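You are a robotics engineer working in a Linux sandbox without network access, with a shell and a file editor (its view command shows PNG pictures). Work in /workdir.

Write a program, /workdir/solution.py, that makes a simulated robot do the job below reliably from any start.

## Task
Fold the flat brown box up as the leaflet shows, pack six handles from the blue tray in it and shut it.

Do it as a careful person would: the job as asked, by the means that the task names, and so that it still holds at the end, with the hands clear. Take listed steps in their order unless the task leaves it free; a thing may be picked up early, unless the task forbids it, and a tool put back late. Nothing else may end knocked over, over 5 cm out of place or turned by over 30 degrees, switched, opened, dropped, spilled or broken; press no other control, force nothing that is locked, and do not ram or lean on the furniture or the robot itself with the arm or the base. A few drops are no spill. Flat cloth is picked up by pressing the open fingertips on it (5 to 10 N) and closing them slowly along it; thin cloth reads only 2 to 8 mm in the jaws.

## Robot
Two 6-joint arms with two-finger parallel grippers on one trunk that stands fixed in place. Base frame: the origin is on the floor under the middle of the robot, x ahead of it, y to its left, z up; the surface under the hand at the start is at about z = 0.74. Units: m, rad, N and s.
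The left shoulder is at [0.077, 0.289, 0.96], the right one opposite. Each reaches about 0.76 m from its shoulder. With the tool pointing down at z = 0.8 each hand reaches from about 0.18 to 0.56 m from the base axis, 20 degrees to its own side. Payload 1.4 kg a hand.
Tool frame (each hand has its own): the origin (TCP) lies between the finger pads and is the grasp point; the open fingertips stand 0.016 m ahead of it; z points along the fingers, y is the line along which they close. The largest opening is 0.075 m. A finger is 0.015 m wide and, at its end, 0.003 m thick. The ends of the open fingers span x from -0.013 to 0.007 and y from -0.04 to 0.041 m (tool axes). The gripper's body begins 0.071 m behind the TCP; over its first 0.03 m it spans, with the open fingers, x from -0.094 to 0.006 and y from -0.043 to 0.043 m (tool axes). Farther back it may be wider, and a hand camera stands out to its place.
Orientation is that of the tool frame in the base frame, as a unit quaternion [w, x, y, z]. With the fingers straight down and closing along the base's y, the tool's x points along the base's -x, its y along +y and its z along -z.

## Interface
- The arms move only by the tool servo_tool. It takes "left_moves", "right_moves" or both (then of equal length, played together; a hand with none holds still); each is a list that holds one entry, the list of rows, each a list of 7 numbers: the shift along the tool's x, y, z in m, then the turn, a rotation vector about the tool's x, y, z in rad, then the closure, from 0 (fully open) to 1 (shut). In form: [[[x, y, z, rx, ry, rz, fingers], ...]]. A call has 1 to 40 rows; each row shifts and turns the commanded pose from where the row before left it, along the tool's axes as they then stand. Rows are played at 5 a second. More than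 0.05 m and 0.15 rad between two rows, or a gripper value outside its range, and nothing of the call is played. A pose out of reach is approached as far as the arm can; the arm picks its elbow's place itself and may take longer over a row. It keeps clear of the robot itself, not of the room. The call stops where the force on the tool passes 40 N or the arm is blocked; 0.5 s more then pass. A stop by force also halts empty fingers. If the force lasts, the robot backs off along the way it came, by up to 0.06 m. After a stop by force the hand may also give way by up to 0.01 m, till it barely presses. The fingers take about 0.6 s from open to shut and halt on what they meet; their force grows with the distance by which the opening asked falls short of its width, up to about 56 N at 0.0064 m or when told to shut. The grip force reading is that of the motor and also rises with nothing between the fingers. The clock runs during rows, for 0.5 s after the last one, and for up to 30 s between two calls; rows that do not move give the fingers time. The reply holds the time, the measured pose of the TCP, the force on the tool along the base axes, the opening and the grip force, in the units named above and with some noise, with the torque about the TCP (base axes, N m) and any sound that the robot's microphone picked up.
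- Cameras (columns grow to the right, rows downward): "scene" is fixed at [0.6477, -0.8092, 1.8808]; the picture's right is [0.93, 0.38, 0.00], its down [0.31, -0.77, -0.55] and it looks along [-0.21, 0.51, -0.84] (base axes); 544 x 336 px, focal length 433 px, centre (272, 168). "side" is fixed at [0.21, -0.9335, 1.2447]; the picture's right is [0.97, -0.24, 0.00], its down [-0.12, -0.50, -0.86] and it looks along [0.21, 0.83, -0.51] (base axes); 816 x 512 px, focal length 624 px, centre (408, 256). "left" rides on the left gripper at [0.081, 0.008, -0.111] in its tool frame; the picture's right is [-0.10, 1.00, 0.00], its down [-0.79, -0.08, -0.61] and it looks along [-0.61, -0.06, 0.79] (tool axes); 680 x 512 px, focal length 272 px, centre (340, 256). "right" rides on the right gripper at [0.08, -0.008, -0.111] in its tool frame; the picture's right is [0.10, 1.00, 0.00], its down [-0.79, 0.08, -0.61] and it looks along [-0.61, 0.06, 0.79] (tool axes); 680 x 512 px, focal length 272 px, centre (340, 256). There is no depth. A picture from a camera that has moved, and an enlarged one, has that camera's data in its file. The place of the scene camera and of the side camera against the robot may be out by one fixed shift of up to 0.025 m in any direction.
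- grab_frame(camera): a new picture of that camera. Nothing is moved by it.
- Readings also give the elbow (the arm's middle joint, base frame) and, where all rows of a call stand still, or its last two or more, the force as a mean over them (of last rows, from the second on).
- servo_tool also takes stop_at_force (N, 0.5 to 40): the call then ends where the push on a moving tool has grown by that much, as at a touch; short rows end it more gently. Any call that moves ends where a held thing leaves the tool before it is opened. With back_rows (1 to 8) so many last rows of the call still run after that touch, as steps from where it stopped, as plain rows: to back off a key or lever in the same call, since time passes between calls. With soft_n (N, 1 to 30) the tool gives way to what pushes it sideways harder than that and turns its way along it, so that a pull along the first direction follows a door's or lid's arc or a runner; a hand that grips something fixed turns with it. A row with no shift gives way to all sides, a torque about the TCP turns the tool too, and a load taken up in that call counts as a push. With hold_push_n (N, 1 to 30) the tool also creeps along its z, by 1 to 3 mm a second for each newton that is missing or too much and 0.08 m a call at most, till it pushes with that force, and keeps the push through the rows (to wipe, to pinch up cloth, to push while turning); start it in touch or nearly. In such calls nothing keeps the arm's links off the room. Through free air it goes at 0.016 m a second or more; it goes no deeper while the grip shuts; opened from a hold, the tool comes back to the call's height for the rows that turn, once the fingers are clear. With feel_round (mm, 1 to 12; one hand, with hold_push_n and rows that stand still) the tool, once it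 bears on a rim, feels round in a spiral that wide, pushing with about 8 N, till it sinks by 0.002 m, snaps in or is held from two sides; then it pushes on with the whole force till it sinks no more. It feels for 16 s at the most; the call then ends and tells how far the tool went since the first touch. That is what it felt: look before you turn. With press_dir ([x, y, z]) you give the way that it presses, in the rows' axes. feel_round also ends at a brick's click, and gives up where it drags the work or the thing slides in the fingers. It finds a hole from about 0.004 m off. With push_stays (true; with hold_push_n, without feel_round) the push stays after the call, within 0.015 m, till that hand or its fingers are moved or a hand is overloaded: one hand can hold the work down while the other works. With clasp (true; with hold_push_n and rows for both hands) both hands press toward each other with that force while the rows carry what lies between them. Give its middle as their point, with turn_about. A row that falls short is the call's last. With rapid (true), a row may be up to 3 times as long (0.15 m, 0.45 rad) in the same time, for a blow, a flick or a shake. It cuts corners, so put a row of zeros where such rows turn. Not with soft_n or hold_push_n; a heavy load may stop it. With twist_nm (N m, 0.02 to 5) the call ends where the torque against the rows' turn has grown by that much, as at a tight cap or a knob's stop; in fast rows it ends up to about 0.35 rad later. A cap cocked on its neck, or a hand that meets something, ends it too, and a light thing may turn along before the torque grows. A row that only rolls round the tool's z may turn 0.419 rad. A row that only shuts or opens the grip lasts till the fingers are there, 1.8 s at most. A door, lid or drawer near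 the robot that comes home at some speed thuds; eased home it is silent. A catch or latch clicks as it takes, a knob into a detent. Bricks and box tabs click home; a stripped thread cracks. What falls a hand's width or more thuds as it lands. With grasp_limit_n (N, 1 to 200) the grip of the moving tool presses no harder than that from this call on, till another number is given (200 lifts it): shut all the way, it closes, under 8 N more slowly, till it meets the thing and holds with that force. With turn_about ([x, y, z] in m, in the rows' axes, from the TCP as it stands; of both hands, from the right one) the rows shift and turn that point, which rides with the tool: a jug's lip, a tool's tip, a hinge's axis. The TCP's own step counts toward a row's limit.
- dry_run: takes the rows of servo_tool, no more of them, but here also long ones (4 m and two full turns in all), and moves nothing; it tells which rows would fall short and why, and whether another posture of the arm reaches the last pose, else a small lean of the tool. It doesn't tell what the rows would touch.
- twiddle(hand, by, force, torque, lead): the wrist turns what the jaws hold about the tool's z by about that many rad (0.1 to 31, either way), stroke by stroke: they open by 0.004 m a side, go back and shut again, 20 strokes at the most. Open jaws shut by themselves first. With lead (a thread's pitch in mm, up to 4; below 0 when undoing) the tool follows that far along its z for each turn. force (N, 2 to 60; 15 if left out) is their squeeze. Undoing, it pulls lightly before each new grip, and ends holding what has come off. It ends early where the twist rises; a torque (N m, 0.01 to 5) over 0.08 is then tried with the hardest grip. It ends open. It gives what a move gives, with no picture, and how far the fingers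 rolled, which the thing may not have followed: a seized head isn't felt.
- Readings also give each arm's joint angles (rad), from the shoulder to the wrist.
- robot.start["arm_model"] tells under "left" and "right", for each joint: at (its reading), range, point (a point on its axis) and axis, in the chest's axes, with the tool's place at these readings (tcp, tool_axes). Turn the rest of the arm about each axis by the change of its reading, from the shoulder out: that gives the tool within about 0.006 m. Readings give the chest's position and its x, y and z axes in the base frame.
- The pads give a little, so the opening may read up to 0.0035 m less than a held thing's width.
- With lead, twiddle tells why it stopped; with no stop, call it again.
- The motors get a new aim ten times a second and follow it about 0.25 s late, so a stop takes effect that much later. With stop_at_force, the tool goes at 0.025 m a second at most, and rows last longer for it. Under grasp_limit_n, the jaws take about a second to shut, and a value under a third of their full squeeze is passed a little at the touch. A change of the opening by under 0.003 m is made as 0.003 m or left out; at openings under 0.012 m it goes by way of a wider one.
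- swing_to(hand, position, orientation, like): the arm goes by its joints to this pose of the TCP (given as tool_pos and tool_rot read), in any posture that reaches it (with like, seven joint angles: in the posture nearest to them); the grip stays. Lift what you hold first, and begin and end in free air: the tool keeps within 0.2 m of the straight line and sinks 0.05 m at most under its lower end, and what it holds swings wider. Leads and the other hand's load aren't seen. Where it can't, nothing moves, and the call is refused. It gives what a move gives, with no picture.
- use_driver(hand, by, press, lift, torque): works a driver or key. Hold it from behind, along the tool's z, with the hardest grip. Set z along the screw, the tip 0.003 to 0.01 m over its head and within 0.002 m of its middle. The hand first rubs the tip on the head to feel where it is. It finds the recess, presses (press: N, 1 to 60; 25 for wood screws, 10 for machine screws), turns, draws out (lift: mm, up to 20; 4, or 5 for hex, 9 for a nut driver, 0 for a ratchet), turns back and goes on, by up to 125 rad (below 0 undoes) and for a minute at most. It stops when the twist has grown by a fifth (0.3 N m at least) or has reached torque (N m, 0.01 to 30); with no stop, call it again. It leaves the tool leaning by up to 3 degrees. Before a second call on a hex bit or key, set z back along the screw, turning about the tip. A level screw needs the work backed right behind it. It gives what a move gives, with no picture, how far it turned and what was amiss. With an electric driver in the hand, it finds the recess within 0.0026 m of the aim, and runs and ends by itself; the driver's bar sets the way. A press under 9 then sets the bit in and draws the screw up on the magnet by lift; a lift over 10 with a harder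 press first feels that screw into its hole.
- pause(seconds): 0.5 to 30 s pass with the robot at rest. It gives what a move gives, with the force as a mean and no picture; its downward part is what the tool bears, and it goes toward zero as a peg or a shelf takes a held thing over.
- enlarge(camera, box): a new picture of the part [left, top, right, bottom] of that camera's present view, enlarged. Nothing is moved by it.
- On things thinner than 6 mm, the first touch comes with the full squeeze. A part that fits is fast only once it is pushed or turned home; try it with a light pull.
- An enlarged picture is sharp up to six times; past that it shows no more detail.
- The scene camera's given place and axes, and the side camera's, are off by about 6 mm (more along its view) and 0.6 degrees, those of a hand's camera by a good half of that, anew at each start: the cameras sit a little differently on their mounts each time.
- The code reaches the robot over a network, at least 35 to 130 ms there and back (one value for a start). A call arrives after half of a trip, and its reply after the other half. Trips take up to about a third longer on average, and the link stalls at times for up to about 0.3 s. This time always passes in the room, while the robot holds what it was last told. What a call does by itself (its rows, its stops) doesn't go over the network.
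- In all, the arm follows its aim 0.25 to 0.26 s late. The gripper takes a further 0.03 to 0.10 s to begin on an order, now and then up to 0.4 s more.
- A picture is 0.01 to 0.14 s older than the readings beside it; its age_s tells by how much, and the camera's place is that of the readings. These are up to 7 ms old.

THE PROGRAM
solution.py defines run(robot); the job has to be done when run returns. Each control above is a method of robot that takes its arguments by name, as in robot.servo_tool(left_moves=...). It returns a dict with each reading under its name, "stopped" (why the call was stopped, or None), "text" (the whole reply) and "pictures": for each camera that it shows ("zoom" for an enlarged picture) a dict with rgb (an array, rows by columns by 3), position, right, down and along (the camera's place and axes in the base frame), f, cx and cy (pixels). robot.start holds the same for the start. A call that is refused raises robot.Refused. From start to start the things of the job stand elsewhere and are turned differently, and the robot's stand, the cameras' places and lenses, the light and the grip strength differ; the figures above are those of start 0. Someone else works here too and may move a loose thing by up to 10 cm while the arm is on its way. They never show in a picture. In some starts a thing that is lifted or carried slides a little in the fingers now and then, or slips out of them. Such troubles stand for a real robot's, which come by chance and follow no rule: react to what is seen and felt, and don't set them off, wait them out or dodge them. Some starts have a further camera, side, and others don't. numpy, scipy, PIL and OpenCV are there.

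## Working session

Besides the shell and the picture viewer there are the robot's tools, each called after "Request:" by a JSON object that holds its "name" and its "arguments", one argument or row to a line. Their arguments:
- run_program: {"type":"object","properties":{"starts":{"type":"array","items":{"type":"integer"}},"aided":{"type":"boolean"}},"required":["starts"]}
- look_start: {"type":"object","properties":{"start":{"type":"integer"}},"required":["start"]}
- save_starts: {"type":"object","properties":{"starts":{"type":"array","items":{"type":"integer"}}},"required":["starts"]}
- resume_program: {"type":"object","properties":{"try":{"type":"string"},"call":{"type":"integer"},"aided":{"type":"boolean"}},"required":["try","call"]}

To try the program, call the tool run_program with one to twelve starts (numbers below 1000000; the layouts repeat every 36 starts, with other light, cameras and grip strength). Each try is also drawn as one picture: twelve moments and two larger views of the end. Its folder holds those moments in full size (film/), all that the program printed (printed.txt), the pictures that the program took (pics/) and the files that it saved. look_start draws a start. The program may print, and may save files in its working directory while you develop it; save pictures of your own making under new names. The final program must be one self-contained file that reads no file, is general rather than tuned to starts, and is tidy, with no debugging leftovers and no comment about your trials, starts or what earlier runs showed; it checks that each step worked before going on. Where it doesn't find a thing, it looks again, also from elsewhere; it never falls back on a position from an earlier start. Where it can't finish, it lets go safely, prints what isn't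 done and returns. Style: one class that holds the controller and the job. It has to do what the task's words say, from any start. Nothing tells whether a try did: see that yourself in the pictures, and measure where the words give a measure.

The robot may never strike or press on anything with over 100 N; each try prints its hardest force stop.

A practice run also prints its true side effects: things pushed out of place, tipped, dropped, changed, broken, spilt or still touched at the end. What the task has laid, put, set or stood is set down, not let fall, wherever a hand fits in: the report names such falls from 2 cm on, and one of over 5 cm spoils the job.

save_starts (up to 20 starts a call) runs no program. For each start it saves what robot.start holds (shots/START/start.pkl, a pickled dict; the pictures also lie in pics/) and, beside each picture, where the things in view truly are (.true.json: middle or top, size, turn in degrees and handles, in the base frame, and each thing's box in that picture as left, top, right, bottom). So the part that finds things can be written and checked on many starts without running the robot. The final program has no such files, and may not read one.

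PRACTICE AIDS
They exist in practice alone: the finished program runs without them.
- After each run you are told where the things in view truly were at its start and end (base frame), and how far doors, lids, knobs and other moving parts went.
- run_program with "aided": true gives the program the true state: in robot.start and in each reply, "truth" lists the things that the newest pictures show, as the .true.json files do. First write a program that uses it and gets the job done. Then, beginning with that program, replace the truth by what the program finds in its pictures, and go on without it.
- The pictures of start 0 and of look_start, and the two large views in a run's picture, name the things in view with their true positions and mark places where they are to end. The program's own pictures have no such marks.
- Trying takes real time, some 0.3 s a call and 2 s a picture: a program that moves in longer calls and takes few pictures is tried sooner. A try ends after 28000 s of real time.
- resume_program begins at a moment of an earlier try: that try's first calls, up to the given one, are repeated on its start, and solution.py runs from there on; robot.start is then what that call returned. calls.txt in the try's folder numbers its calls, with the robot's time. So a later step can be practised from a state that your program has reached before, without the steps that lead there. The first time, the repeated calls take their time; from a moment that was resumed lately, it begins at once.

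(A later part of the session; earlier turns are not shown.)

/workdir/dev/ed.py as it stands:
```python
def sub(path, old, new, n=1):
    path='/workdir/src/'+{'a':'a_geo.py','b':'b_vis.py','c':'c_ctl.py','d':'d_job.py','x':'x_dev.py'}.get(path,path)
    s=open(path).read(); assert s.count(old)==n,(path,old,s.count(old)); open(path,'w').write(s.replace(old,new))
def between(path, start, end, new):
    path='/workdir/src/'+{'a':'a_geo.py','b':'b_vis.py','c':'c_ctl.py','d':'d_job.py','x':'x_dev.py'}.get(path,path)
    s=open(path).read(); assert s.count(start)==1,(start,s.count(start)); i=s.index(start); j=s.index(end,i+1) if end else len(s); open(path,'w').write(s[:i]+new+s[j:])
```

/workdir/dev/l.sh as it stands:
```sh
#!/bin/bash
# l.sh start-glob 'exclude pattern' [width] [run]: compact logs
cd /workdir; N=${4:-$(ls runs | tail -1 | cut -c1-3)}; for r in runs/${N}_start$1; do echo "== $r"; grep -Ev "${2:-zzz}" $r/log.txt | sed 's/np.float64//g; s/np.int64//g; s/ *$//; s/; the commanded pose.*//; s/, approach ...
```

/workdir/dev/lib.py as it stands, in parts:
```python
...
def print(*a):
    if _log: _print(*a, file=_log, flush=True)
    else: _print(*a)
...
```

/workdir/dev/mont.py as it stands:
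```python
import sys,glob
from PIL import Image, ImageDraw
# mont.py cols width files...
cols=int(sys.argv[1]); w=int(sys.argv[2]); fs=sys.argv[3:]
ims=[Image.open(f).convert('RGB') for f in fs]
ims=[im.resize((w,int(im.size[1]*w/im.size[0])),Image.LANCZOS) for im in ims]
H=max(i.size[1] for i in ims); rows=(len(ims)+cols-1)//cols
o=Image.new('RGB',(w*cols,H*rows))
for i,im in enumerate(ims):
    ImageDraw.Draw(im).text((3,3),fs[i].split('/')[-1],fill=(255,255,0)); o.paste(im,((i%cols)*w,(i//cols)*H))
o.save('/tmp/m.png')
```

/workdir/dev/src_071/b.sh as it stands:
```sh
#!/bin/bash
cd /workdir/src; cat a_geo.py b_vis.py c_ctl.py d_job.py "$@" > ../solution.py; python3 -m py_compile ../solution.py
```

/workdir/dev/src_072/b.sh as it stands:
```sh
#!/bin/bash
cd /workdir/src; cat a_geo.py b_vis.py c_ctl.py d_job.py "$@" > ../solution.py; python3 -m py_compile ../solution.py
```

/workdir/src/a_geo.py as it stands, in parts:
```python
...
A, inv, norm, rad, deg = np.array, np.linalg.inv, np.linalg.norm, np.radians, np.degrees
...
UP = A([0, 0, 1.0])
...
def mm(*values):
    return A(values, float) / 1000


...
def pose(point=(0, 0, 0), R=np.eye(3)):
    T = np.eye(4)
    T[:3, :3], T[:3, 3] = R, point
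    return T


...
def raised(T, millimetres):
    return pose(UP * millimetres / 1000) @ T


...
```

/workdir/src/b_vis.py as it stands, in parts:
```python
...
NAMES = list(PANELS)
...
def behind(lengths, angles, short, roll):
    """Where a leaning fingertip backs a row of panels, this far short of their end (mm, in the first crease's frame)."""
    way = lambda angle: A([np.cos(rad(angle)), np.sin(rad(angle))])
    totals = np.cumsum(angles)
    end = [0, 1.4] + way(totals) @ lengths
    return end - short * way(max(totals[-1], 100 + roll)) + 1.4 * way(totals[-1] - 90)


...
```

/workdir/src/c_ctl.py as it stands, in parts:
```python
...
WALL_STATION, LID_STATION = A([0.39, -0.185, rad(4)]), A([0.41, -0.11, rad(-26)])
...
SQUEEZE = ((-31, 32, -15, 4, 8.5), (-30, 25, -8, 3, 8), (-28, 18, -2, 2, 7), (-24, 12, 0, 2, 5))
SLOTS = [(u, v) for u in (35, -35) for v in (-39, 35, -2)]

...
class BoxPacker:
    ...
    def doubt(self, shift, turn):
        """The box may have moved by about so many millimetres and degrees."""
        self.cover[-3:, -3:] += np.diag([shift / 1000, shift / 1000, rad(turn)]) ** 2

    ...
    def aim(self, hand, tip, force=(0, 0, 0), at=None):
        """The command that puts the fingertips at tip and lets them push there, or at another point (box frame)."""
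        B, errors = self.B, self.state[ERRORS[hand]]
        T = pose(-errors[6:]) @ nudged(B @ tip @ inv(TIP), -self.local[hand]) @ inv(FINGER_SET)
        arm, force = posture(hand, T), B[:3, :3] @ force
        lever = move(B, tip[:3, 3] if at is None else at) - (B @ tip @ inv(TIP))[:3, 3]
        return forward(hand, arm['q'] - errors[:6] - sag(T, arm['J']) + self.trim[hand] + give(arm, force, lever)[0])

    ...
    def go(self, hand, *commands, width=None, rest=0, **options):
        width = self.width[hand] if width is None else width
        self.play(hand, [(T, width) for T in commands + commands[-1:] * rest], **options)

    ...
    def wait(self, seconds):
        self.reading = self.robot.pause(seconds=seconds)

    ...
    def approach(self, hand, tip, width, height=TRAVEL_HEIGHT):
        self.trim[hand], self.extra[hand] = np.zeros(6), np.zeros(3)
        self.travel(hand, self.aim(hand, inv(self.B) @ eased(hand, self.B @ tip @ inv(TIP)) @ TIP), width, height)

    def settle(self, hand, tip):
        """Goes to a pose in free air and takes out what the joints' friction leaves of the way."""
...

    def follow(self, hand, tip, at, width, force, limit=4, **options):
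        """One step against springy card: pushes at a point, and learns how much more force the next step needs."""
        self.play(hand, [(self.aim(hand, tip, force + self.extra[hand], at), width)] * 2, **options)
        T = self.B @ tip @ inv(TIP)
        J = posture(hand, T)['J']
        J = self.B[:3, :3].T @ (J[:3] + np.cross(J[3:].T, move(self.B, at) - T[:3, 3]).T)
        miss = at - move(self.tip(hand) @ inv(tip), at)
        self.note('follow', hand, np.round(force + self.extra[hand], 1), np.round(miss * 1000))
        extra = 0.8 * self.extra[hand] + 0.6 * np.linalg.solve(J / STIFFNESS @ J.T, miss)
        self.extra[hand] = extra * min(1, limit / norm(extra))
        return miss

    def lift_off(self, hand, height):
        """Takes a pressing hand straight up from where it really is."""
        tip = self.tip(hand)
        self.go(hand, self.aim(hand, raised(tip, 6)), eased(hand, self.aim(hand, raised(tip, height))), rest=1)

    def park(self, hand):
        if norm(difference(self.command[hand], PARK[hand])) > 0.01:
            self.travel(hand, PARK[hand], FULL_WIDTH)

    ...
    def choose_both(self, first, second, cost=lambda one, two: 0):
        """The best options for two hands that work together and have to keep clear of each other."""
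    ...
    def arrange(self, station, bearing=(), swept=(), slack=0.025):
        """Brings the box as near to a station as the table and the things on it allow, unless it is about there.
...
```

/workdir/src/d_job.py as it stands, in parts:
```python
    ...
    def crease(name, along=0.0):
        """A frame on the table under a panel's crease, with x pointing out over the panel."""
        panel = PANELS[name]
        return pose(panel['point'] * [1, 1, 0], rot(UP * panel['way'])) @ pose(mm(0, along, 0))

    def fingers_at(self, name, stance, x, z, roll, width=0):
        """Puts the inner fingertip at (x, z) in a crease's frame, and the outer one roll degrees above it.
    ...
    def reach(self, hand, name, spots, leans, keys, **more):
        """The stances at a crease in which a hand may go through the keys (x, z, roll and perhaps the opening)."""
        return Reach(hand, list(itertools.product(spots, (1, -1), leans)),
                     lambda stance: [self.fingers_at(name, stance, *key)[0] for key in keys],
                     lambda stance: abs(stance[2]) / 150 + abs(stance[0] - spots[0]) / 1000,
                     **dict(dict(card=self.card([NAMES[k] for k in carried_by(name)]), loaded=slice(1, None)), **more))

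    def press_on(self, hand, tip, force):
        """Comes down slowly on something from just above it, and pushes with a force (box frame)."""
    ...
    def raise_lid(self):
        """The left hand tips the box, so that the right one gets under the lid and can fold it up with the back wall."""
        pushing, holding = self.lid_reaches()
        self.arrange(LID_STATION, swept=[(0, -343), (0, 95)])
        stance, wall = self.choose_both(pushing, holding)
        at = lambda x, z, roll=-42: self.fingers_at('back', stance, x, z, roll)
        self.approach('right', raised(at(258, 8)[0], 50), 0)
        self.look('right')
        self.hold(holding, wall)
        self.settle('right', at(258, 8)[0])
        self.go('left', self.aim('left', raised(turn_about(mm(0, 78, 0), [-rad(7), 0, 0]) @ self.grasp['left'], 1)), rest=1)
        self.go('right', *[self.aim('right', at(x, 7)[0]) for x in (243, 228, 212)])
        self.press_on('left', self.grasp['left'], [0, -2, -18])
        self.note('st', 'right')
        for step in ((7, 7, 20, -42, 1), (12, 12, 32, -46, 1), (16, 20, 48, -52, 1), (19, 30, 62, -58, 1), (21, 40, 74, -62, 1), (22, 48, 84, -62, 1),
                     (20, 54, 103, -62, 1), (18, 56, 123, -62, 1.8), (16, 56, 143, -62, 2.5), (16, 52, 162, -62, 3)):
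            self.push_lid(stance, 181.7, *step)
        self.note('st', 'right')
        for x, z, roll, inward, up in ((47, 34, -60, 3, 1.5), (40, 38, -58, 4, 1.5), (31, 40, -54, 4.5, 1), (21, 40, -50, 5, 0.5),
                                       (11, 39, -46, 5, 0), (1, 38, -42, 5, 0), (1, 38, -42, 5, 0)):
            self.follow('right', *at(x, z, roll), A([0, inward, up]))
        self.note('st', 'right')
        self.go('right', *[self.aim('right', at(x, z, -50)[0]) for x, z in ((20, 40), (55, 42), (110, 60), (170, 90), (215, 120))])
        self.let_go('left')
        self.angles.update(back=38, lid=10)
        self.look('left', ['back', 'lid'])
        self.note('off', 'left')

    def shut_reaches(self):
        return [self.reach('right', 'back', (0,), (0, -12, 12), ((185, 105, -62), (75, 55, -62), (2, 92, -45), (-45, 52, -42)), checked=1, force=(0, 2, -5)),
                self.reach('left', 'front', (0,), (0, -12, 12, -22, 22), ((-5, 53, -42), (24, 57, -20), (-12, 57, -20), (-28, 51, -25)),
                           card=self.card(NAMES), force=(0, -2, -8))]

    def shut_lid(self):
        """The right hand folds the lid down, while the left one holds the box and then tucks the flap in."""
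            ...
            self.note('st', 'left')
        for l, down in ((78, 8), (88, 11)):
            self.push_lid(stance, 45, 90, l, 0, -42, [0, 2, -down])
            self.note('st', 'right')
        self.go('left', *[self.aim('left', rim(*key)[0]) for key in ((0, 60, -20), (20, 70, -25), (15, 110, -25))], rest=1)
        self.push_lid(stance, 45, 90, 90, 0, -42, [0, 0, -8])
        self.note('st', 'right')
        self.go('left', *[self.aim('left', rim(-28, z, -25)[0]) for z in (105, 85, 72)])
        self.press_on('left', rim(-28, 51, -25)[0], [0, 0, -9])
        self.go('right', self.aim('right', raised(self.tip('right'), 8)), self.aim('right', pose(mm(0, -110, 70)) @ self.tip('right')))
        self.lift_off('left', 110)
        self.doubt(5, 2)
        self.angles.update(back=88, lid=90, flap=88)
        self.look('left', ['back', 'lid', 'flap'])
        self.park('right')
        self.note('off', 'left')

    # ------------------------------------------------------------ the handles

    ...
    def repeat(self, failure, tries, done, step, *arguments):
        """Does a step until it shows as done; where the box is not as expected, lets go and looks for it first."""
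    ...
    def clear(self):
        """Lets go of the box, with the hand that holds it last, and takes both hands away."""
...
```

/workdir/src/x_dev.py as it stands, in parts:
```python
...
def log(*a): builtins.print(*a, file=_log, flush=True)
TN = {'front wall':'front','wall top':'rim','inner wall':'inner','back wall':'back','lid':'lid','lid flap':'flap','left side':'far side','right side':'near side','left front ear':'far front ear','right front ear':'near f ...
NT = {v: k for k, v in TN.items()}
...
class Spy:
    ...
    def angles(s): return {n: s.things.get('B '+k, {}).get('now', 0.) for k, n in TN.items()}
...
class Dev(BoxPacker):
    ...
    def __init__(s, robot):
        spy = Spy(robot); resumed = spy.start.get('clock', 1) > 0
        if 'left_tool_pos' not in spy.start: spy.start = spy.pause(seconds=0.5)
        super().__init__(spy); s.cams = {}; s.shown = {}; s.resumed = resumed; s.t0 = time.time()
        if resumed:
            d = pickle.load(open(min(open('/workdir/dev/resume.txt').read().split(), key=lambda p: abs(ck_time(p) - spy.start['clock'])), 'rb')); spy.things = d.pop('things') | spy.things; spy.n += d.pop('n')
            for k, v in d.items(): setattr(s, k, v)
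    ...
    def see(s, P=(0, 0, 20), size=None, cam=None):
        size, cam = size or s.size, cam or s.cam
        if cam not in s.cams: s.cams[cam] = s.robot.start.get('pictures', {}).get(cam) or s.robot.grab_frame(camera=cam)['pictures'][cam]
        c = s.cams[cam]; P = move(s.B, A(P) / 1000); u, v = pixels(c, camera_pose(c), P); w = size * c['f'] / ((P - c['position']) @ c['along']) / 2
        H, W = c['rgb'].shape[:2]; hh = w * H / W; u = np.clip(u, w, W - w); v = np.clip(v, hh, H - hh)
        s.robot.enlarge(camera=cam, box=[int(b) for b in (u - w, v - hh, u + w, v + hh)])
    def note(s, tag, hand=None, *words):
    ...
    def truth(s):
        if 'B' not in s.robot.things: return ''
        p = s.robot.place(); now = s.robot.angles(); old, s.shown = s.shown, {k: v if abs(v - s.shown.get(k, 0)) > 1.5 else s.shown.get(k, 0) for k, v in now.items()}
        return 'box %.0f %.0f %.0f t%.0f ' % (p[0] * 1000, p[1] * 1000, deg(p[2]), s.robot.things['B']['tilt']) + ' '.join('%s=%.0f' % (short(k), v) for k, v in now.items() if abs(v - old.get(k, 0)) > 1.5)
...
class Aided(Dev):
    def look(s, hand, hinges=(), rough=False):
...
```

Request:
{"name": "resume_program", "arguments": {
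  "try": "075_start11",
  "call": 453,
  "aided": true
}}

```text
start 11: the program ran to its end; ended at 867 s after 50 calls; force stops 0; side effects: flat box lid is still touched; picture: runs/076_start11/film.png
truly, at the start (base frame, m): flat brown box middle [0.354, -0.103, 0.741], turned -177.0 degrees; handle middle [0.352, 0.262, 0.757], turned -110.0 degrees; flat brown box inside top [0.354, -0.104, 0.743], turned -177.0 degrees; handle middle [0.507, 0.193, 0.757], turned -106.0 degrees; handle middle [0.478, 0.127, 0.757], turned -116.0 degrees; handle middle [0.4, 0.162, 0.757], turned -109.0 degrees; handle middle [0.323, 0.196, 0.757], turned -120.0 degrees; handle middle [0.43, 0.227, 0.757], turned -117.0 degrees; flat brown box right front ear middle [0.238, -0.006, 0.741], turned to -0.0 degrees (shut 90.0, open 0.0); flat brown box front wall middle [0.348, -0.002, 0.741], turned to -0.0 degrees (shut 90.0, open 0.0); flat brown box wall top middle [0.347, 0.025, 0.741], turned to -0.0 degrees (shut 90.0, open 0.0); flat brown box inner wall middle [0.345, 0.052, 0.741], turned to 0.0 degrees (shut 90.0, open 0.0); flat brown box right side middle [0.244, -0.109, 0.741], turned to 0.0 degrees (shut 90.0, open 0.0); flat brown box left front ear middle [0.459, 0.006, 0.741], turned to -0.0 degrees (shut 90.0, open 0.0); flat brown box right back ear middle [0.249, -0.209, 0.741], turned to 0.0 degrees (shut 90.0, open 0.0); flat brown box left side middle [0.465, -0.096, 0.741], turned to 0.0 degrees (shut 90.0, open 0.0)
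truly, at the end (base frame, m): flat brown box middle [0.439, -0.091, 0.749], turned 144.0 degrees; handle middle [0.352, 0.262, 0.757], turned -110.0 degrees; flat brown box inside top [0.439, -0.092, 0.751], turned 144.0 degrees; handle middle [0.507, 0.193, 0.757], turned -106.0 degrees; handle middle [0.478, 0.127, 0.757], turned -116.0 degrees; handle middle [0.4, 0.162, 0.757], turned -109.0 degrees; handle middle [0.323, 0.196, 0.757], turned -120.0 degrees; handle middle [0.43, 0.227, 0.757], turned -117.0 degrees; flat brown box lid flap middle [0.359, -0.23, 0.926], turned to 61.9 degrees (shut 90.0, open 0.0); flat brown box lid middle [0.363, -0.211, 0.846], turned to 23.6 degrees (shut 90.0, open 0.0); flat brown box wall top middle [0.486, -0.034, 0.798], turned to 81.9 degrees (shut 90.0, open 0.0); flat brown box right lid wing middle [0.306, -0.151, 0.864], turned to 87.2 degrees (shut 90.0, open 0.0); flat brown box left lid wing middle [0.443, -0.251, 0.848], turned to 73.6 degrees (shut 90.0, open 0.0); flat brown box right side middle [0.371, -0.041, 0.781], turned to 89.3 degrees (shut 90.0, open 0.0); flat brown box inner wall middle [0.482, -0.036, 0.775], turned to 97.2 degrees (shut 90.0, open 0.0); flat brown box front wall middle [0.486, -0.03, 0.773], turned to 89.5 degrees (shut 90.0, open 0.0)
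truly, parts that move: flat brown box right front ear turns from 90 (shut) to 0 (open) degrees: -0 at the start, -0 to 89.6 on the way, 89.6 at the end; flat brown box front wall turns from 90 (shut) to 0 (open) degrees: -0 at the start, -0 to 90.3 on the way, 89.5 at the end; flat brown box wall top turns from 90 (shut) to 0 (open) degrees: -0 at the start, -0 to 81.9 on the way, 81.9 at the end; flat brown box inner wall turns from 90 (shut) to 0 (open) degrees: 0 at the start, 0 to 98 on the way, 97.2 at the end; flat brown box right side turns from 90 (shut) to 0 (open) degrees: 0 at the start, 0 to 89.5 on the way, 89.3 at the end; flat brown box left front ear turns from 90 (shut) to 0 (open) degrees: -0 at the start, -0 to -0 on the way, -0 at the end; flat brown box right back ear turns from 90 (shut) to 0 (open) degrees: 0 at the start, 0 to 96 on the way, 96 at the end; flat brown box left side turns from 90 (shut) to 0 (open) degrees: 0 at the start, 0 to 88.9 on the way, 88.8 at the end
```

```bash
cd /workdir; bash dev/l.sh 11 'survey' 160
```

```text
== runs/076_start11
   choose right (0, -1, 0) room 0.45 free 22 apart 81 share 1.00
   choose left (0, 1, -12) room 0.35 free 63 apart 81 share 1.00
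pinned  l #461 [1 74 49] F 1 -1 12
follow  r #464 [0.  0.7 0.3] [ 2.  0. -1.] [-2 -128 78] F 3 -2 -2
follow  r #465 [ 0.2  1.8 -0.3] [-1. -0. -2.] [1 -109 88] F 2 -1 -2
follow  r #466 [ 0.2  2.6 -1.1] [ 1.  1. -1.] [-1 -89 92] F 0 -0 -0
follow  r #467 [ 0.3  3.5 -2.1] [-1. -1. -0.] [1 -68 91] F 1 -2 -0
follow  r #468 [ 0.1  3.1 -2.2] [-1. -0. -1.] [1 -55 89] F -1 -2 0
follow  r #469 [ 0.1  3.3 -2.7] [-1. -1. -1.] [1 -51 87] F -1 -1 1
follow  r #470 [ 0.   2.8 -3.4] [-1.  1. -3.] [1 -44 82] F -1 -4 5
follow  r #471 [ 0.   3.5 -4.7] [-1.  4. -7.] [1 -43 81] F 2 -9 10
follow  r #472 [ 0.   4.6 -5.7] [ -1.   2. -11.] [1 -39 80] F -2 -10 12
st      r #474 [1 -39 80] F -2 -10 12  box 411 -106 -25 t0 front=90 rim=82 inner=97 back=91 lid=42 flap=56 fs=89 ns=89 ffe=90 nfe=90 fbe=95 nbe=96 fw=74 nw=87
follow  l #476 [ 0. -1.  0.] [1. 7. 1.] [-1 84 58] F -1 -0 -1
follow  r #477 [ 0.   4.7 -6.7] [ -2.  -7. -11.] [2 -30 79] F -1 -4 9
st      l #478 [-1 84 58] F -0 1 -0  box 416 -95 -25 t0
follow  l #479 [-0.1 -1.3  0.4] [ 1. -0. -0.] [-1 80 59] F -2 3 -1
follow  r #480 [ 0.1  4.5 -7.9] [ -2.  -6. -11.] [2 -30 79] F -1 -4 10
st      l #481 [-1 80 59] F -3 2 -1  box 416 -95 -25 t0
follow  l #482 [ 0.  -2.5  0.2] [ 1. -6.  1.] [-1 77 57] F -3 4 -0
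follow  r #483 [ 0.1  4.5 -8.8] [ -2.  -6. -11.] [2 -30 79] F 0 -5 11
st      l #484 [-1 77 57] F -1 5 0  box 416 -95 -25 t0 flap=61 fbe=93 nbe=93
follow  l #485 [ 0.2 -3.7 -0. ] [ 1. -5.  2.] [-1 71 57] F -2 6 -1
follow  r #486 [ 0.1  4.6 -9.2] [ -2.  -5. -12.] [2 -31 80] F 1 -6 14
st      l #487 [-1 70 57] F -1 5 -1  box 416 -95 -25 t0 lid=38 flap=70
follow  l #488 [ 0.3 -4.2 -0. ] [ 0. -4.  1.] [-0 69 57] F -1 6 -1
follow  r #489 [ 0.1  4.7 -9.2] [ -2.  -5. -12.] [2 -32 81] F -0 -6 12
st      l #490 [-0 69 57] F -2 5 0  box 416 -94 -25 t0 flap=72
follow  r #491 [  0.1   3.6 -11.7] [ -2.  -2. -19.] [2 -31 80] F -2 -12 21
st      r #492 [2 -31 80] F -2 -12 21  box 416 -94 -25 t0
follow  r #493 [  0.1   4.2 -14.4] [ -2.  -2. -25.] [2 -29 77] F -3 -15 26
st      r #494 [2 -29 77] F -3 -15 26  box 417 -94 -25 t0
follow  r #496 [  0.1   2.3 -11.3] [ -3.  -7. -26.] [3 -24 77] F -2 -7 19
st      r #497 [3 -24 77] F -2 -7 19  box 419 -90 -24 t0 lid=42 flap=56 fbe=95 nbe=96
   jump [ 30.  20. -10.]
Traceback (most recent call last):
  File "solution.py", line 1508, in run
    try: f(robot)
         ~^^^^^^^
  File "solution.py", line 1544, in run
    d.shut_lid(); d.clear(); d.wait(5); d.see(); log('END', d.truth())
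    ~~~~~~~~~~^^
  File "solution.py", line 1323, in shut_lid
    self.look('left', ['back', 'lid', 'flap'])
    ~~~~~~~~~^^^^^^^^^^^^^^^^^^^^^^^^^^^^^^^^^
  File "solution.py", line 1520, in look
    if far > 0.03: raise Lost
                   ^^^^^^^^^^
<run_path>.Lost
```

```bash
cd /workdir; cat > src/e6.py <<'E'
@guard
def run(robot):
    d = Aided(robot); d.shots = ('st', 'over'); d.quiet = ('planted', 'shut')
    d.repeat('wing', 3, lambda: d.angles['far wing'] > 85, d.fold_wing, 'far wing')
    d.shut_lid(); d.clear(); d.wait(5); d.see(); log('END', d.truth())
E
python3 - <<'E'
import sys; sys.path.insert(0,'/workdir/dev')
from ed import *
sub('d',"""        self.note('st', 'right')
        self.go('left', *[self.aim('left', rim(*key)[0]) for key in ((-2, 57, -42)""","""        self.note('st', 'right')
        self.note('save')
        self.go('left', *[self.aim('left', rim(*key)[0]) for key in ((-2, 57, -42)""")
sub('d',"""        self.press_on('left', rim(-28, 51, -25)[0], [0, 0, -9])
""","""        self.press_on('left', rim(-28, 51, -25)[0], [0, 0, -9])
        self.note('st', 'left')
        self.note('save')
""")
E
bash src/b.sh x_dev.py e6.py
```

```text
(no output)
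```

Request:
{"name": "resume_program", "arguments": {
  "try": "075_start11",
  "call": 453,
  "aided": true
}}

```text
start 11: the program ran to its end; ended at 928 s after 77 calls; force stops 0; side effects: none; picture: runs/077_start11/film.png
truly, at the start (base frame, m): flat brown box middle [0.354, -0.103, 0.741], turned -177.0 degrees; handle middle [0.352, 0.262, 0.757], turned -110.0 degrees; flat brown box inside top [0.354, -0.104, 0.743], turned -177.0 degrees; handle middle [0.507, 0.193, 0.757], turned -106.0 degrees; handle middle [0.478, 0.127, 0.757], turned -116.0 degrees; handle middle [0.4, 0.162, 0.757], turned -109.0 degrees; handle middle [0.323, 0.196, 0.757], turned -120.0 degrees; handle middle [0.43, 0.227, 0.757], turned -117.0 degrees; flat brown box right front ear middle [0.238, -0.006, 0.741], turned to -0.0 degrees (shut 90.0, open 0.0); flat brown box front wall middle [0.348, -0.002, 0.741], turned to -0.0 degrees (shut 90.0, open 0.0); flat brown box wall top middle [0.347, 0.025, 0.741], turned to -0.0 degrees (shut 90.0, open 0.0); flat brown box inner wall middle [0.345, 0.052, 0.741], turned to 0.0 degrees (shut 90.0, open 0.0); flat brown box right side middle [0.244, -0.109, 0.741], turned to 0.0 degrees (shut 90.0, open 0.0); flat brown box left front ear middle [0.459, 0.006, 0.741], turned to -0.0 degrees (shut 90.0, open 0.0); flat brown box right back ear middle [0.249, -0.209, 0.741], turned to 0.0 degrees (shut 90.0, open 0.0); flat brown box left side middle [0.465, -0.096, 0.741], turned to 0.0 degrees (shut 90.0, open 0.0)
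truly, at the end (base frame, m): flat brown box middle [0.413, -0.1, 0.741], turned 156.0 degrees; handle middle [0.352, 0.262, 0.757], turned -110.0 degrees; flat brown box inside top [0.413, -0.101, 0.743], turned 156.0 degrees; handle middle [0.507, 0.193, 0.757], turned -106.0 degrees; handle middle [0.478, 0.127, 0.757], turned -116.0 degrees; handle middle [0.4, 0.162, 0.757], turned -109.0 degrees; handle middle [0.323, 0.196, 0.757], turned -120.0 degrees; handle middle [0.43, 0.227, 0.757], turned -117.0 degrees; flat brown box lid flap middle [0.38, -0.172, 0.936], turned to -31.1 degrees (shut 90.0, open 0.0); flat brown box lid middle [0.376, -0.182, 0.848], turned to 53.9 degrees (shut 90.0, open 0.0); flat brown box right lid wing middle [0.308, -0.131, 0.846], turned to 87.3 degrees (shut 90.0, open 0.0); flat brown box left lid wing middle [0.459, -0.2, 0.846], turned to 87.8 degrees (shut 90.0, open 0.0); blue tray middle [0.415, 0.195, 0.746], turned -114.0 degrees; flat brown box back wall middle [0.375, -0.184, 0.76], turned to 49.8 degrees (shut 90.0, open 0.0); flat brown box right back ear middle [0.328, -0.142, 0.766], turned to 88.6 degrees (shut 90.0, open 0.0); flat brown box left back ear middle [0.437, -0.192, 0.766], turned to 86.5 degrees (shut 90.0, open 0.0)
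truly, parts that move: flat brown box right front ear turns from 90 (shut) to 0 (open) degrees: -0 at the start, -0 to -0 on the way, -0 at the end; flat brown box front wall turns from 90 (shut) to 0 (open) degrees: -0 at the start, -0 to 89.5 on the way, 89.5 at the end; flat brown box wall top turns from 90 (shut) to 0 (open) degrees: -0 at the start, -0 to 81.3 on the way, 81.3 at the end; flat brown box inner wall turns from 90 (shut) to 0 (open) degrees: 0 at the start, 0 to 97.9 on the way, 97.7 at the end; flat brown box right side turns from 90 (shut) to 0 (open) degrees: 0 at the start, 0 to 89.5 on the way, 89.5 at the end; flat brown box left front ear turns from 90 (shut) to 0 (open) degrees: -0 at the start, -0 to 89.6 on the way, 89.6 at the end; flat brown box right back ear turns from 90 (shut) to 0 (open) degrees: 0 at the start, 0 to 91.8 on the way, 88.6 at the end; flat brown box left side turns from 90 (shut) to 0 (open) degrees: 0 at the start, 0 to 88.8 on the way, 88.8 at the end
```

```bash
cd /workdir; bash dev/l.sh 11 'survey' 160
```

```text
== runs/077_start11
   choose right (((107, -200), -1, 45), 10, 151) room 0.19 free 2 apart 28 share 1.00
   choose left ((-25, 15), (-15, 20), 180) room 0.55 free 2 apart 28 share 1.00
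pinned  l #460 [-27 17 1] F 0 -1 13
pinch   r #467 far wing [88 -143 102|86 -143 102] F -0 -0 0 gap 2.1 g 34
over    r #471 far wing [63 -151 95|62 -152 94] F 0 2 -1 gap 2.1 g 34 box 410 -110 -25 t0 front=90 rim=81 inner=98 back=32 lid=21 flap=56 fs=89 ns=89 ffe=90 nfe
off     r #477 far wing [98 -138 142|73 -137 143] F -0 -0 -0 gap 25.2 g 0 box 409 -110 -25 t0 lid=19 fw=88
-- ck 477 real 42
   choose right (0, -1, 0) room 0.45 free 22 apart 81 share 1.00
   choose left (0, 1, -12) room 0.36 free 63 apart 81 share 1.00
pinned  l #485 [-1 75 48] F 0 -1 13
follow  r #488 [0.  0.6 0.3] [-0. -1. -2.] [0 -129 79] F 1 -1 -1
follow  r #489 [-0.   1.4 -0.3] [ 0. -0. -0.] [-0 -110 87] F 2 -0 -2
follow  r #490 [ 0.   1.7 -0.6] [-1. -1.  1.] [1 -89 90] F -1 -0 -1
follow  r #491 [-0.1  1.3 -0.4] [-1.  0.  1.] [1 -71 91] F -0 -1 0
follow  r #492 [-0.2  1.4 -0.7] [1. 1. 0.] [-1 -57 89] F 0 -1 1
follow  r #493 [-0.1  2.  -1.5] [ 1. -0.  0.] [-1 -51 86] F -3 -2 2
follow  r #494 [-0.   1.5 -2.1] [ 1.  0. -1.] [-1 -44 80] F -1 -2 2
follow  r #495 [ 0.1  2.  -3.1] [ 1. -1. -1.] [-1 -38 74] F -0 -0 2
follow  r #496 [ 0.2  1.9 -3.2] [ 1. -1. -2.] [-1 -36 71] F -1 -1 3
st      r #497 [-1 -36 71] F -1 -1 3  box 409 -110 -25 t0 back=90 lid=60 fbe=90
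-- ck 497 real 71
follow  l #499 [ 0. -1.  0.] [-1.  7. -1.] [1 83 59] F -1 0 0
follow  r #500 [ 0.3  2.3 -4.5] [ 1. -1. -1.] [-1 -36 69] F -1 -2 4
st      l #501 [1 84 59] F -1 1 1  box 410 -110 -25 t0
follow  l #502 [-0.2 -1.2  0.3] [-0. -2.  1.] [0 82 58] F -0 2 -1
follow  r #503 [ 0.3  2.7 -5.2] [ 1. -1. -1.] [-1 -36 69] F -0 -2 6
st      l #504 [0 82 58] F -0 4 -2  box 410 -110 -25 t0 flap=59
follow  l #505 [-0.2 -2.6  0.3] [-1. -3.  4.] [1 73 54] F 5 3 -2
follow  r #506 [ 0.3  3.1 -5.9] [ 1. -0. -2.] [-1 -36 70] F 0 -4 7
st      l #507 [0 73 54] F 0 3 -2  box 410 -110 -25 t0 flap=75
follow  l #508 [-0.4 -3.2  0.9] [ 0. -4.  4.] [-0 70 54] F -1 5 -1
follow  r #509 [ 0.3  3.9 -6.8] [ 0. -0. -2.] [-0 -36 71] F 0 -5 9
st      l #510 [-0 70 54] F -1 4 -1  box 410 -109 -25 t0 flap=81
follow  l #511 [-0.5 -3.5  1.3] [ 1. -0.  4.] [-1 66 54] F -1 3 -2
follow  r #512 [ 0.4  4.4 -7.4] [ 0.  0. -3.] [-0 -36 71] F -1 -5 8
st      l #513 [-1 66 55] F -2 4 -1  box 410 -109 -25 t0 lid=58 flap=87
follow  r #514 [  0.4   3.7 -10.6] [ 0.  2. -7.] [-0 -35 67] F -0 -7 14
st      r #515 [-0 -35 67] F -0 -7 14  box 410 -109 -25 t0 lid=62 flap=92
follow  r #516 [  0.2   4.5 -14.1] [  0.   2. -13.] [-0 -33 66] F -0 -11 23
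st      r #517 [-0 -33 66] F -0 -11 23  box 411 -107 -24 t0 fbe=92
follow  r #519 [  0.2   2.6 -11.1] [-1. -5. -4.] [1 -27 55] F -3 -3 12
st      r #520 [1 -27 55] F -3 -3 12  box 413 -103 -24 t0 back=89 lid=83 flap=-38 fbe=90
st      l #523 [-0 52 46] F -3 0 7  box 412 -106 -24 t0 lid=94 flap=-55
-- ck 523 real 96
off     l #527 [-1 44 153] F 0 -0 -0  box 412 -103 -24 t0 back=83 lid=64 flap=-32
END box 413 -100 -24 t0 back=50 lid=54 fbe=86 nbe=89
```

```bash
cd /workdir; ls runs/077_start11/pics | tail -22 | tr '\n' ' '; python3 dev/mont.py 3 520 $(ls runs/077_start11/pics/*zoom*.png | tail -11 | head -9)
```

```text
556_zoom.json 556_zoom.png 559_zoom.json 559_zoom.png 562_zoom.json 562_zoom.png 565_zoom.json 565_zoom.png 568_zoom.json 568_zoom.png 570_zoom.json 570_zoom.png 572_zoom.json 572_zoom.png 575_zoom.json 575_zoom.png 578_zoom.json 578_zoom.png 581_left.json 581_left.png 585_zoom.json 585_zoom.png 
```

View /tmp/m.png

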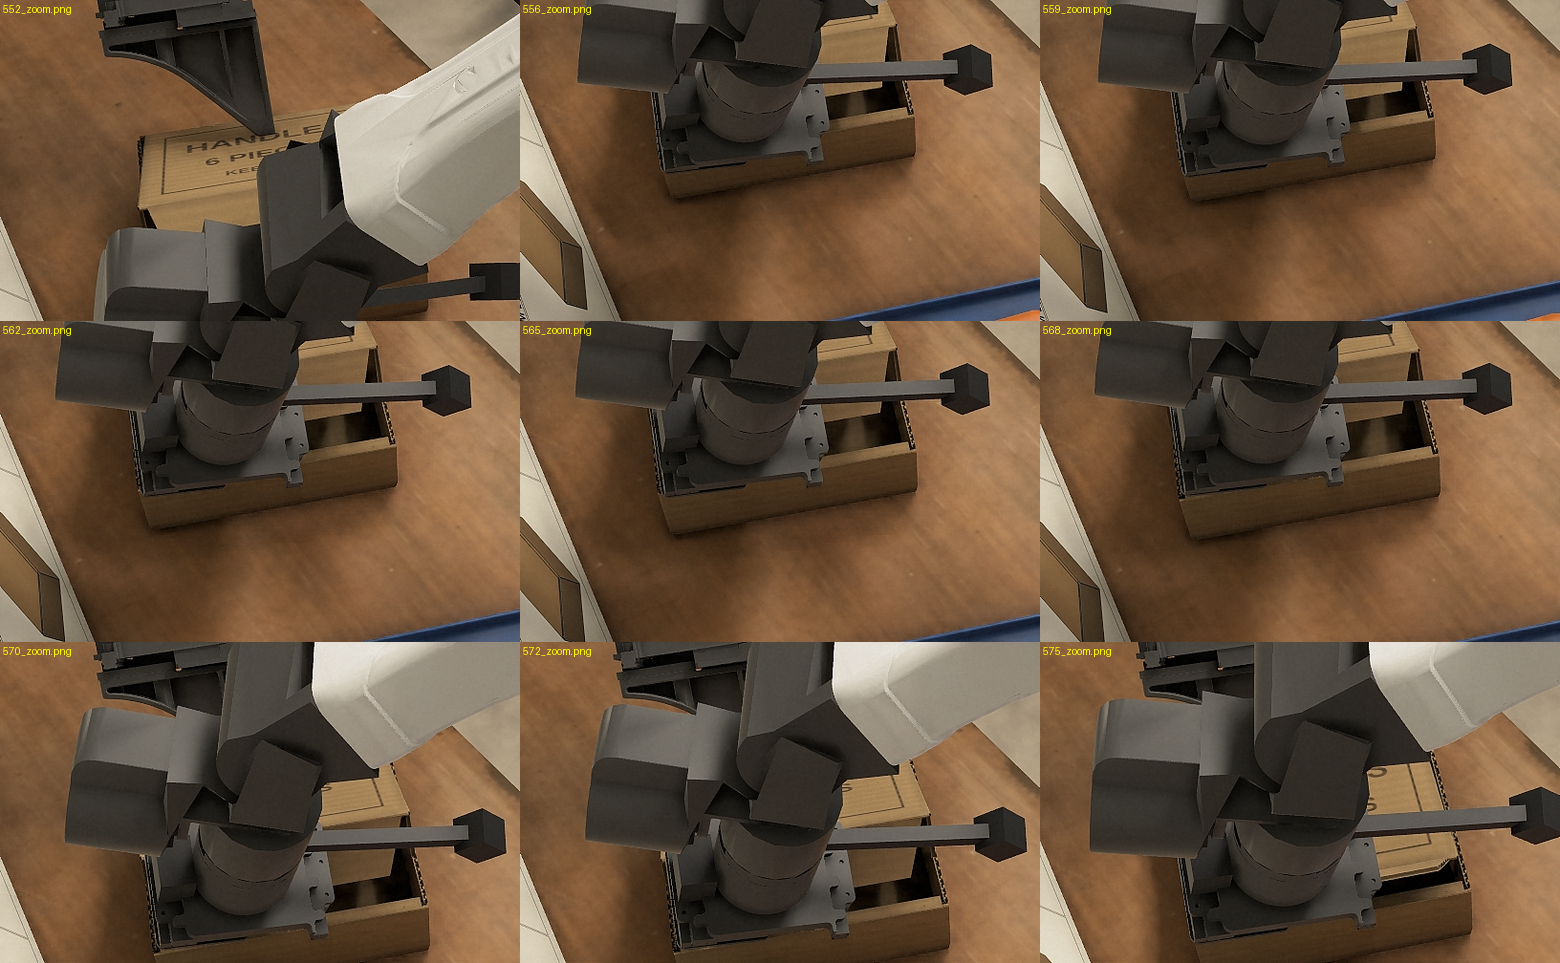

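```bash
cd /workdir; python3 - <<'E'
import sys; sys.path.insert(0,'/workdir/dev')
from ed import *
sub('c',"def follow(self, hand, tip, at, width, force, limit=4, **options):","def follow(self, hand, tip, at, width, force, limit=4, through=None, **options):")
sub('c',"force + self.extra[hand], at), width)] * 2","force + self.extra[hand], at if through is None else through), width)] * 2")
between('d',"        for x, z, roll, inward, up in ((47, 34","        self.note('st', 'right')\n        self.go('right', *[self.aim('right', at(x, z, -50)","        self.stand_back_wall(stance)\n")
between('d','    def shut_reaches','    # ------------------------------------------------------------ the handles','''    def stand_back_wall(self, stance):
        for x, z, roll, inward, up in STAND_UP:
            self.follow('right', *self.fingers_at('back', stance, x, z, roll), A([0, inward, up]))

    def astride(self, stance, lid):
        """One fingertip backs the upright back wall, and the other one holds the lid at an angle."""
        slope, width = rad(90 - lid), 72
        roll = slope + np.arcsin((16.5 * np.cos(slope) + 1.5) / (width + 3))
        return self.fingers_at('back', stance, 1.4 - width * np.cos(roll), 37 + width * np.sin(roll), -deg(roll), width)

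    def lower_lid(self, stance, lid, press, back):
        """One step down with the lid, pressed so hard, while the back wall is pushed forward so hard."""
        tip, at, width = self.astride(stance, lid)
        force = A([0, back + press * np.cos(rad(lid)), -press * np.sin(rad(lid))])
        return self.follow('right', tip, at, width, force, 3, at - UP * (at[2] - 0.037) * back / force[1])

    def on_flap(self, stance, lid, flap, length, off=0):
        """The shut fingertips on the flap's outside, this far from its crease."""
        x, z = behind((48.2, 142.3, length), (90, lid, flap), 0, -100) + off * A([np.sin(rad(90 + lid + flap)), -np.cos(rad(90 + lid + flap))])
        return self.fingers_at('front', stance, -153 - x + 1.5, max(z, 58), -55)

    def shut_reaches(self):
        keys = ((165, 85, -60), (47, 34, -60), (1, 38, -42), (-37, 98, -58, 72), (-69, 54, -13, 72))
        return [self.reach('right', 'back', (0,), (0, -12, 12), keys, checked=1, force=(0, 6, -4)),
                self.reach('left', 'front', (0,), (0, -12, 12, -22, 22), ((-5, 53, -42), (30, 110, -55), (-15, 85, -55), (-13, 58, -55)),
                           card=self.card(NAMES), force=(0, -6, -3))]

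    def shut_lid(self):
        """The right hand folds the lid down, while the left one holds the box and then tucks the flap in."""
        self.arrange(LID_STATION)
        stance, side = self.choose_both(*self.shut_reaches())
        self.park('right')
        rim = lambda x, z, roll: self.fingers_at('front', side, x, z, roll)
        self.approach('left', raised(rim(-4, 53, -42)[0], 45), 0)
        self.look('left')
        self.settle('left', rim(-4, 62, -42)[0])
        self.press_on('left', rim(-4, 53, -42)[0], [0, 0, -14])
        self.note('pinned', 'left')
        behind_lid = lambda x, z: self.fingers_at('back', stance, x, z, -60)[0]
        self.approach('right', behind_lid(165, 85), 0)
        self.go('right', *[self.aim('right', behind_lid(x, z)) for x, z in ((120, 58), (85, 40), (60, 32))], rest=1)
        self.stand_back_wall(stance)
        self.note('st', 'right')
        for lid, press, back in ((32, 0.5, 4), (45, 1.5, 3), (56, 2, 2.5), (64, 2.3, 2)):
            self.lower_lid(stance, lid, press, back)
        self.lower_lid(stance, 64, 2.3, 1)
        self.note('st', 'right')
        self.note('save')
        self.tuck_flap(stance, side)

    def tuck_flap(self, stance, side):
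        rim = lambda x, z, roll: self.aim('left', self.fingers_at('front', side, x, z, roll)[0])
        flap = self.angles['flap']
        self.go('left', rim(-2, 58, -42), rim(35, 62, -48), rim(42, 110, -55), self.aim('left', self.on_flap(side, 64, flap, 27, 14)[0]), rest=1)
        self.note('st', 'left')
        for lid, angle, length, force in TUCK:
            if angle > flap:
                way = rad(min(180 - lid - angle, 35))
                self.follow('left', *self.on_flap(side, lid, angle, length), -force * A([0, np.cos(way), np.sin(way)]), 3)
                self.lower_lid(stance, lid, 2.5 + max(0, angle - 80) / 10, 1 + 0.75 * force)
                self.note('st', 'left')
        self.note('save')
        self.go('left', rim(-8, 60, -55), rim(10, 66, -55), rim(30, 100, -50), rest=1)
        for lid, press, back in ((80, 5, 3), (86, 6, 3.5), (91, 7, 4), (92, 8, 4)):
            self.lower_lid(stance, lid, press, back)
            self.note('st', 'right')
        self.note('save')
        self.go('right', self.aim('right', self.tip('right')), self.aim('right', pose(mm(0, -6, 8)) @ self.tip('right')))
        self.note('st', 'right')
        self.lift_off('right', 110)
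        self.doubt(5, 2)
        self.angles.update(back=86, lid=93, flap=85)
        self.look('right', ['back', 'lid'])
        self.note('off', 'right')

''')
sub('c','SLOTS = [(u','''# Standing the back wall up: the fingertips' x, z and roll, and their push inward and up.
STAND_UP = ((47, 34, -60, 3, 1.5), (40, 38, -58, 4, 1.5), (31, 40, -54, 4.5, 1), (21, 40, -50, 5, 0.5), (11, 39, -46, 5, 0),
            (1, 38, -42, 5, 0), (1, 38, -42, 5, 0))
# Tucking the flap in: the lid's angle, the flap's, how far from its crease it is pushed, and how hard.
TUCK = ((64, 66, 27, 1.5), (64, 78, 27, 3), (64, 90, 27, 4.5), (64, 102, 27, 6), (67, 104, 27, 6.3), (71, 103, 27, 6.3), (75, 101, 27, 6.3), (78, 99, 22, 6.5))
SLOTS = [(u''')
E
cat > src/e6.py <<'E'
@guard
def run(robot):
    d = Aided(robot); d.shots = ('st', 'over'); d.quiet = ('planted', 'shut')
    d.shut_lid(); d.clear(); d.wait(5); d.see(); log('END', d.truth())
E
echo "/workdir/runs/077_start11/ck_477.pkl" > dev/resume.txt; bash src/b.sh x_dev.py e6.py; export OMP_NUM_THREADS=1; python3 dev/maps.py 'shut' '[(410,-110,-26),(420,-150,-20),(375,-100,-14)]' | cut -c1-150; python3 - <<'E'
import sys; sys.argv=['x']; __name__='m'
exec(open('/workdir/dev/maps.py').read())
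for l in (32,45,64,78,90): t,a,w=d.astride((0,-1,0),l); print(l,np.round(a*1000),np.round(t[:3,3]*1000),np.round(t[:3,2],2), 'lid by tip', round(90-deg(np.arctan2(a[2]*1000-49.6-1.4,a[1]*1000+76.5))))
for k in TUCK: print(k,np.round(d.on_flap((0,1,0),*k[:3])[1]*1000))
print(np.round(d.on_flap((0,1,0),64,56,27,14)[1]*1000))
E
```

```text
shut (410, -110, -26) 0.42 apart 62 | (0, -1, 0) room 0.51 free 7 share 1.00 | (0, 1, -12) room 0.37 free 63 share 1.00 0.1s
shut (420, -150, -20) 0.42 apart 65 | (0, -1, 0) room 0.35 free 30 share 1.00 | (0, 1, -12) room 0.46 free 63 share 1.00 0.1s
shut (375, -100, -14) 0.50 apart 69 | (0, -1, 0) room 0.41 free 28 share 1.00 | (0, 1, 0) room 0.59 free 62 share 1.00 0.1s
32 [ -0. -48. 103.] [ -0. -63.  70.] [-0.    0.91 -0.41] lid by tip 28
45 [ -0. -37.  96.] [ -0. -57.  67.] [-0.    0.82 -0.57] lid by tip 41
64 [ -0. -22.  82.] [ -0. -50.  59.] [-0.    0.62 -0.78] lid by tip 61
78 [ -0. -13.  68.] [ -0. -45.  53.] [-0.    0.43 -0.9 ] lid by tip 75
90 [-0. -8. 54.] [ -0. -43.  46.] [-0.    0.24 -0.97] lid by tip 87
(64, 66, 27, 1.5) [-0. 74. 96.]
(64, 78, 27, 3) [-0. 71. 92.]
(64, 90, 27, 4.5) [-0. 66. 88.]
(64, 102, 27, 6) [-0. 61. 86.]
(67, 104, 27, 6.3) [-0. 62. 79.]
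(71, 103, 27, 6.3) [-0. 64. 69.]
(75, 101, 27, 6.3) [-0. 66. 60.]
(78, 99, 22, 6.5) [-0. 67. 58.]
[  0.  84. 112.]
```

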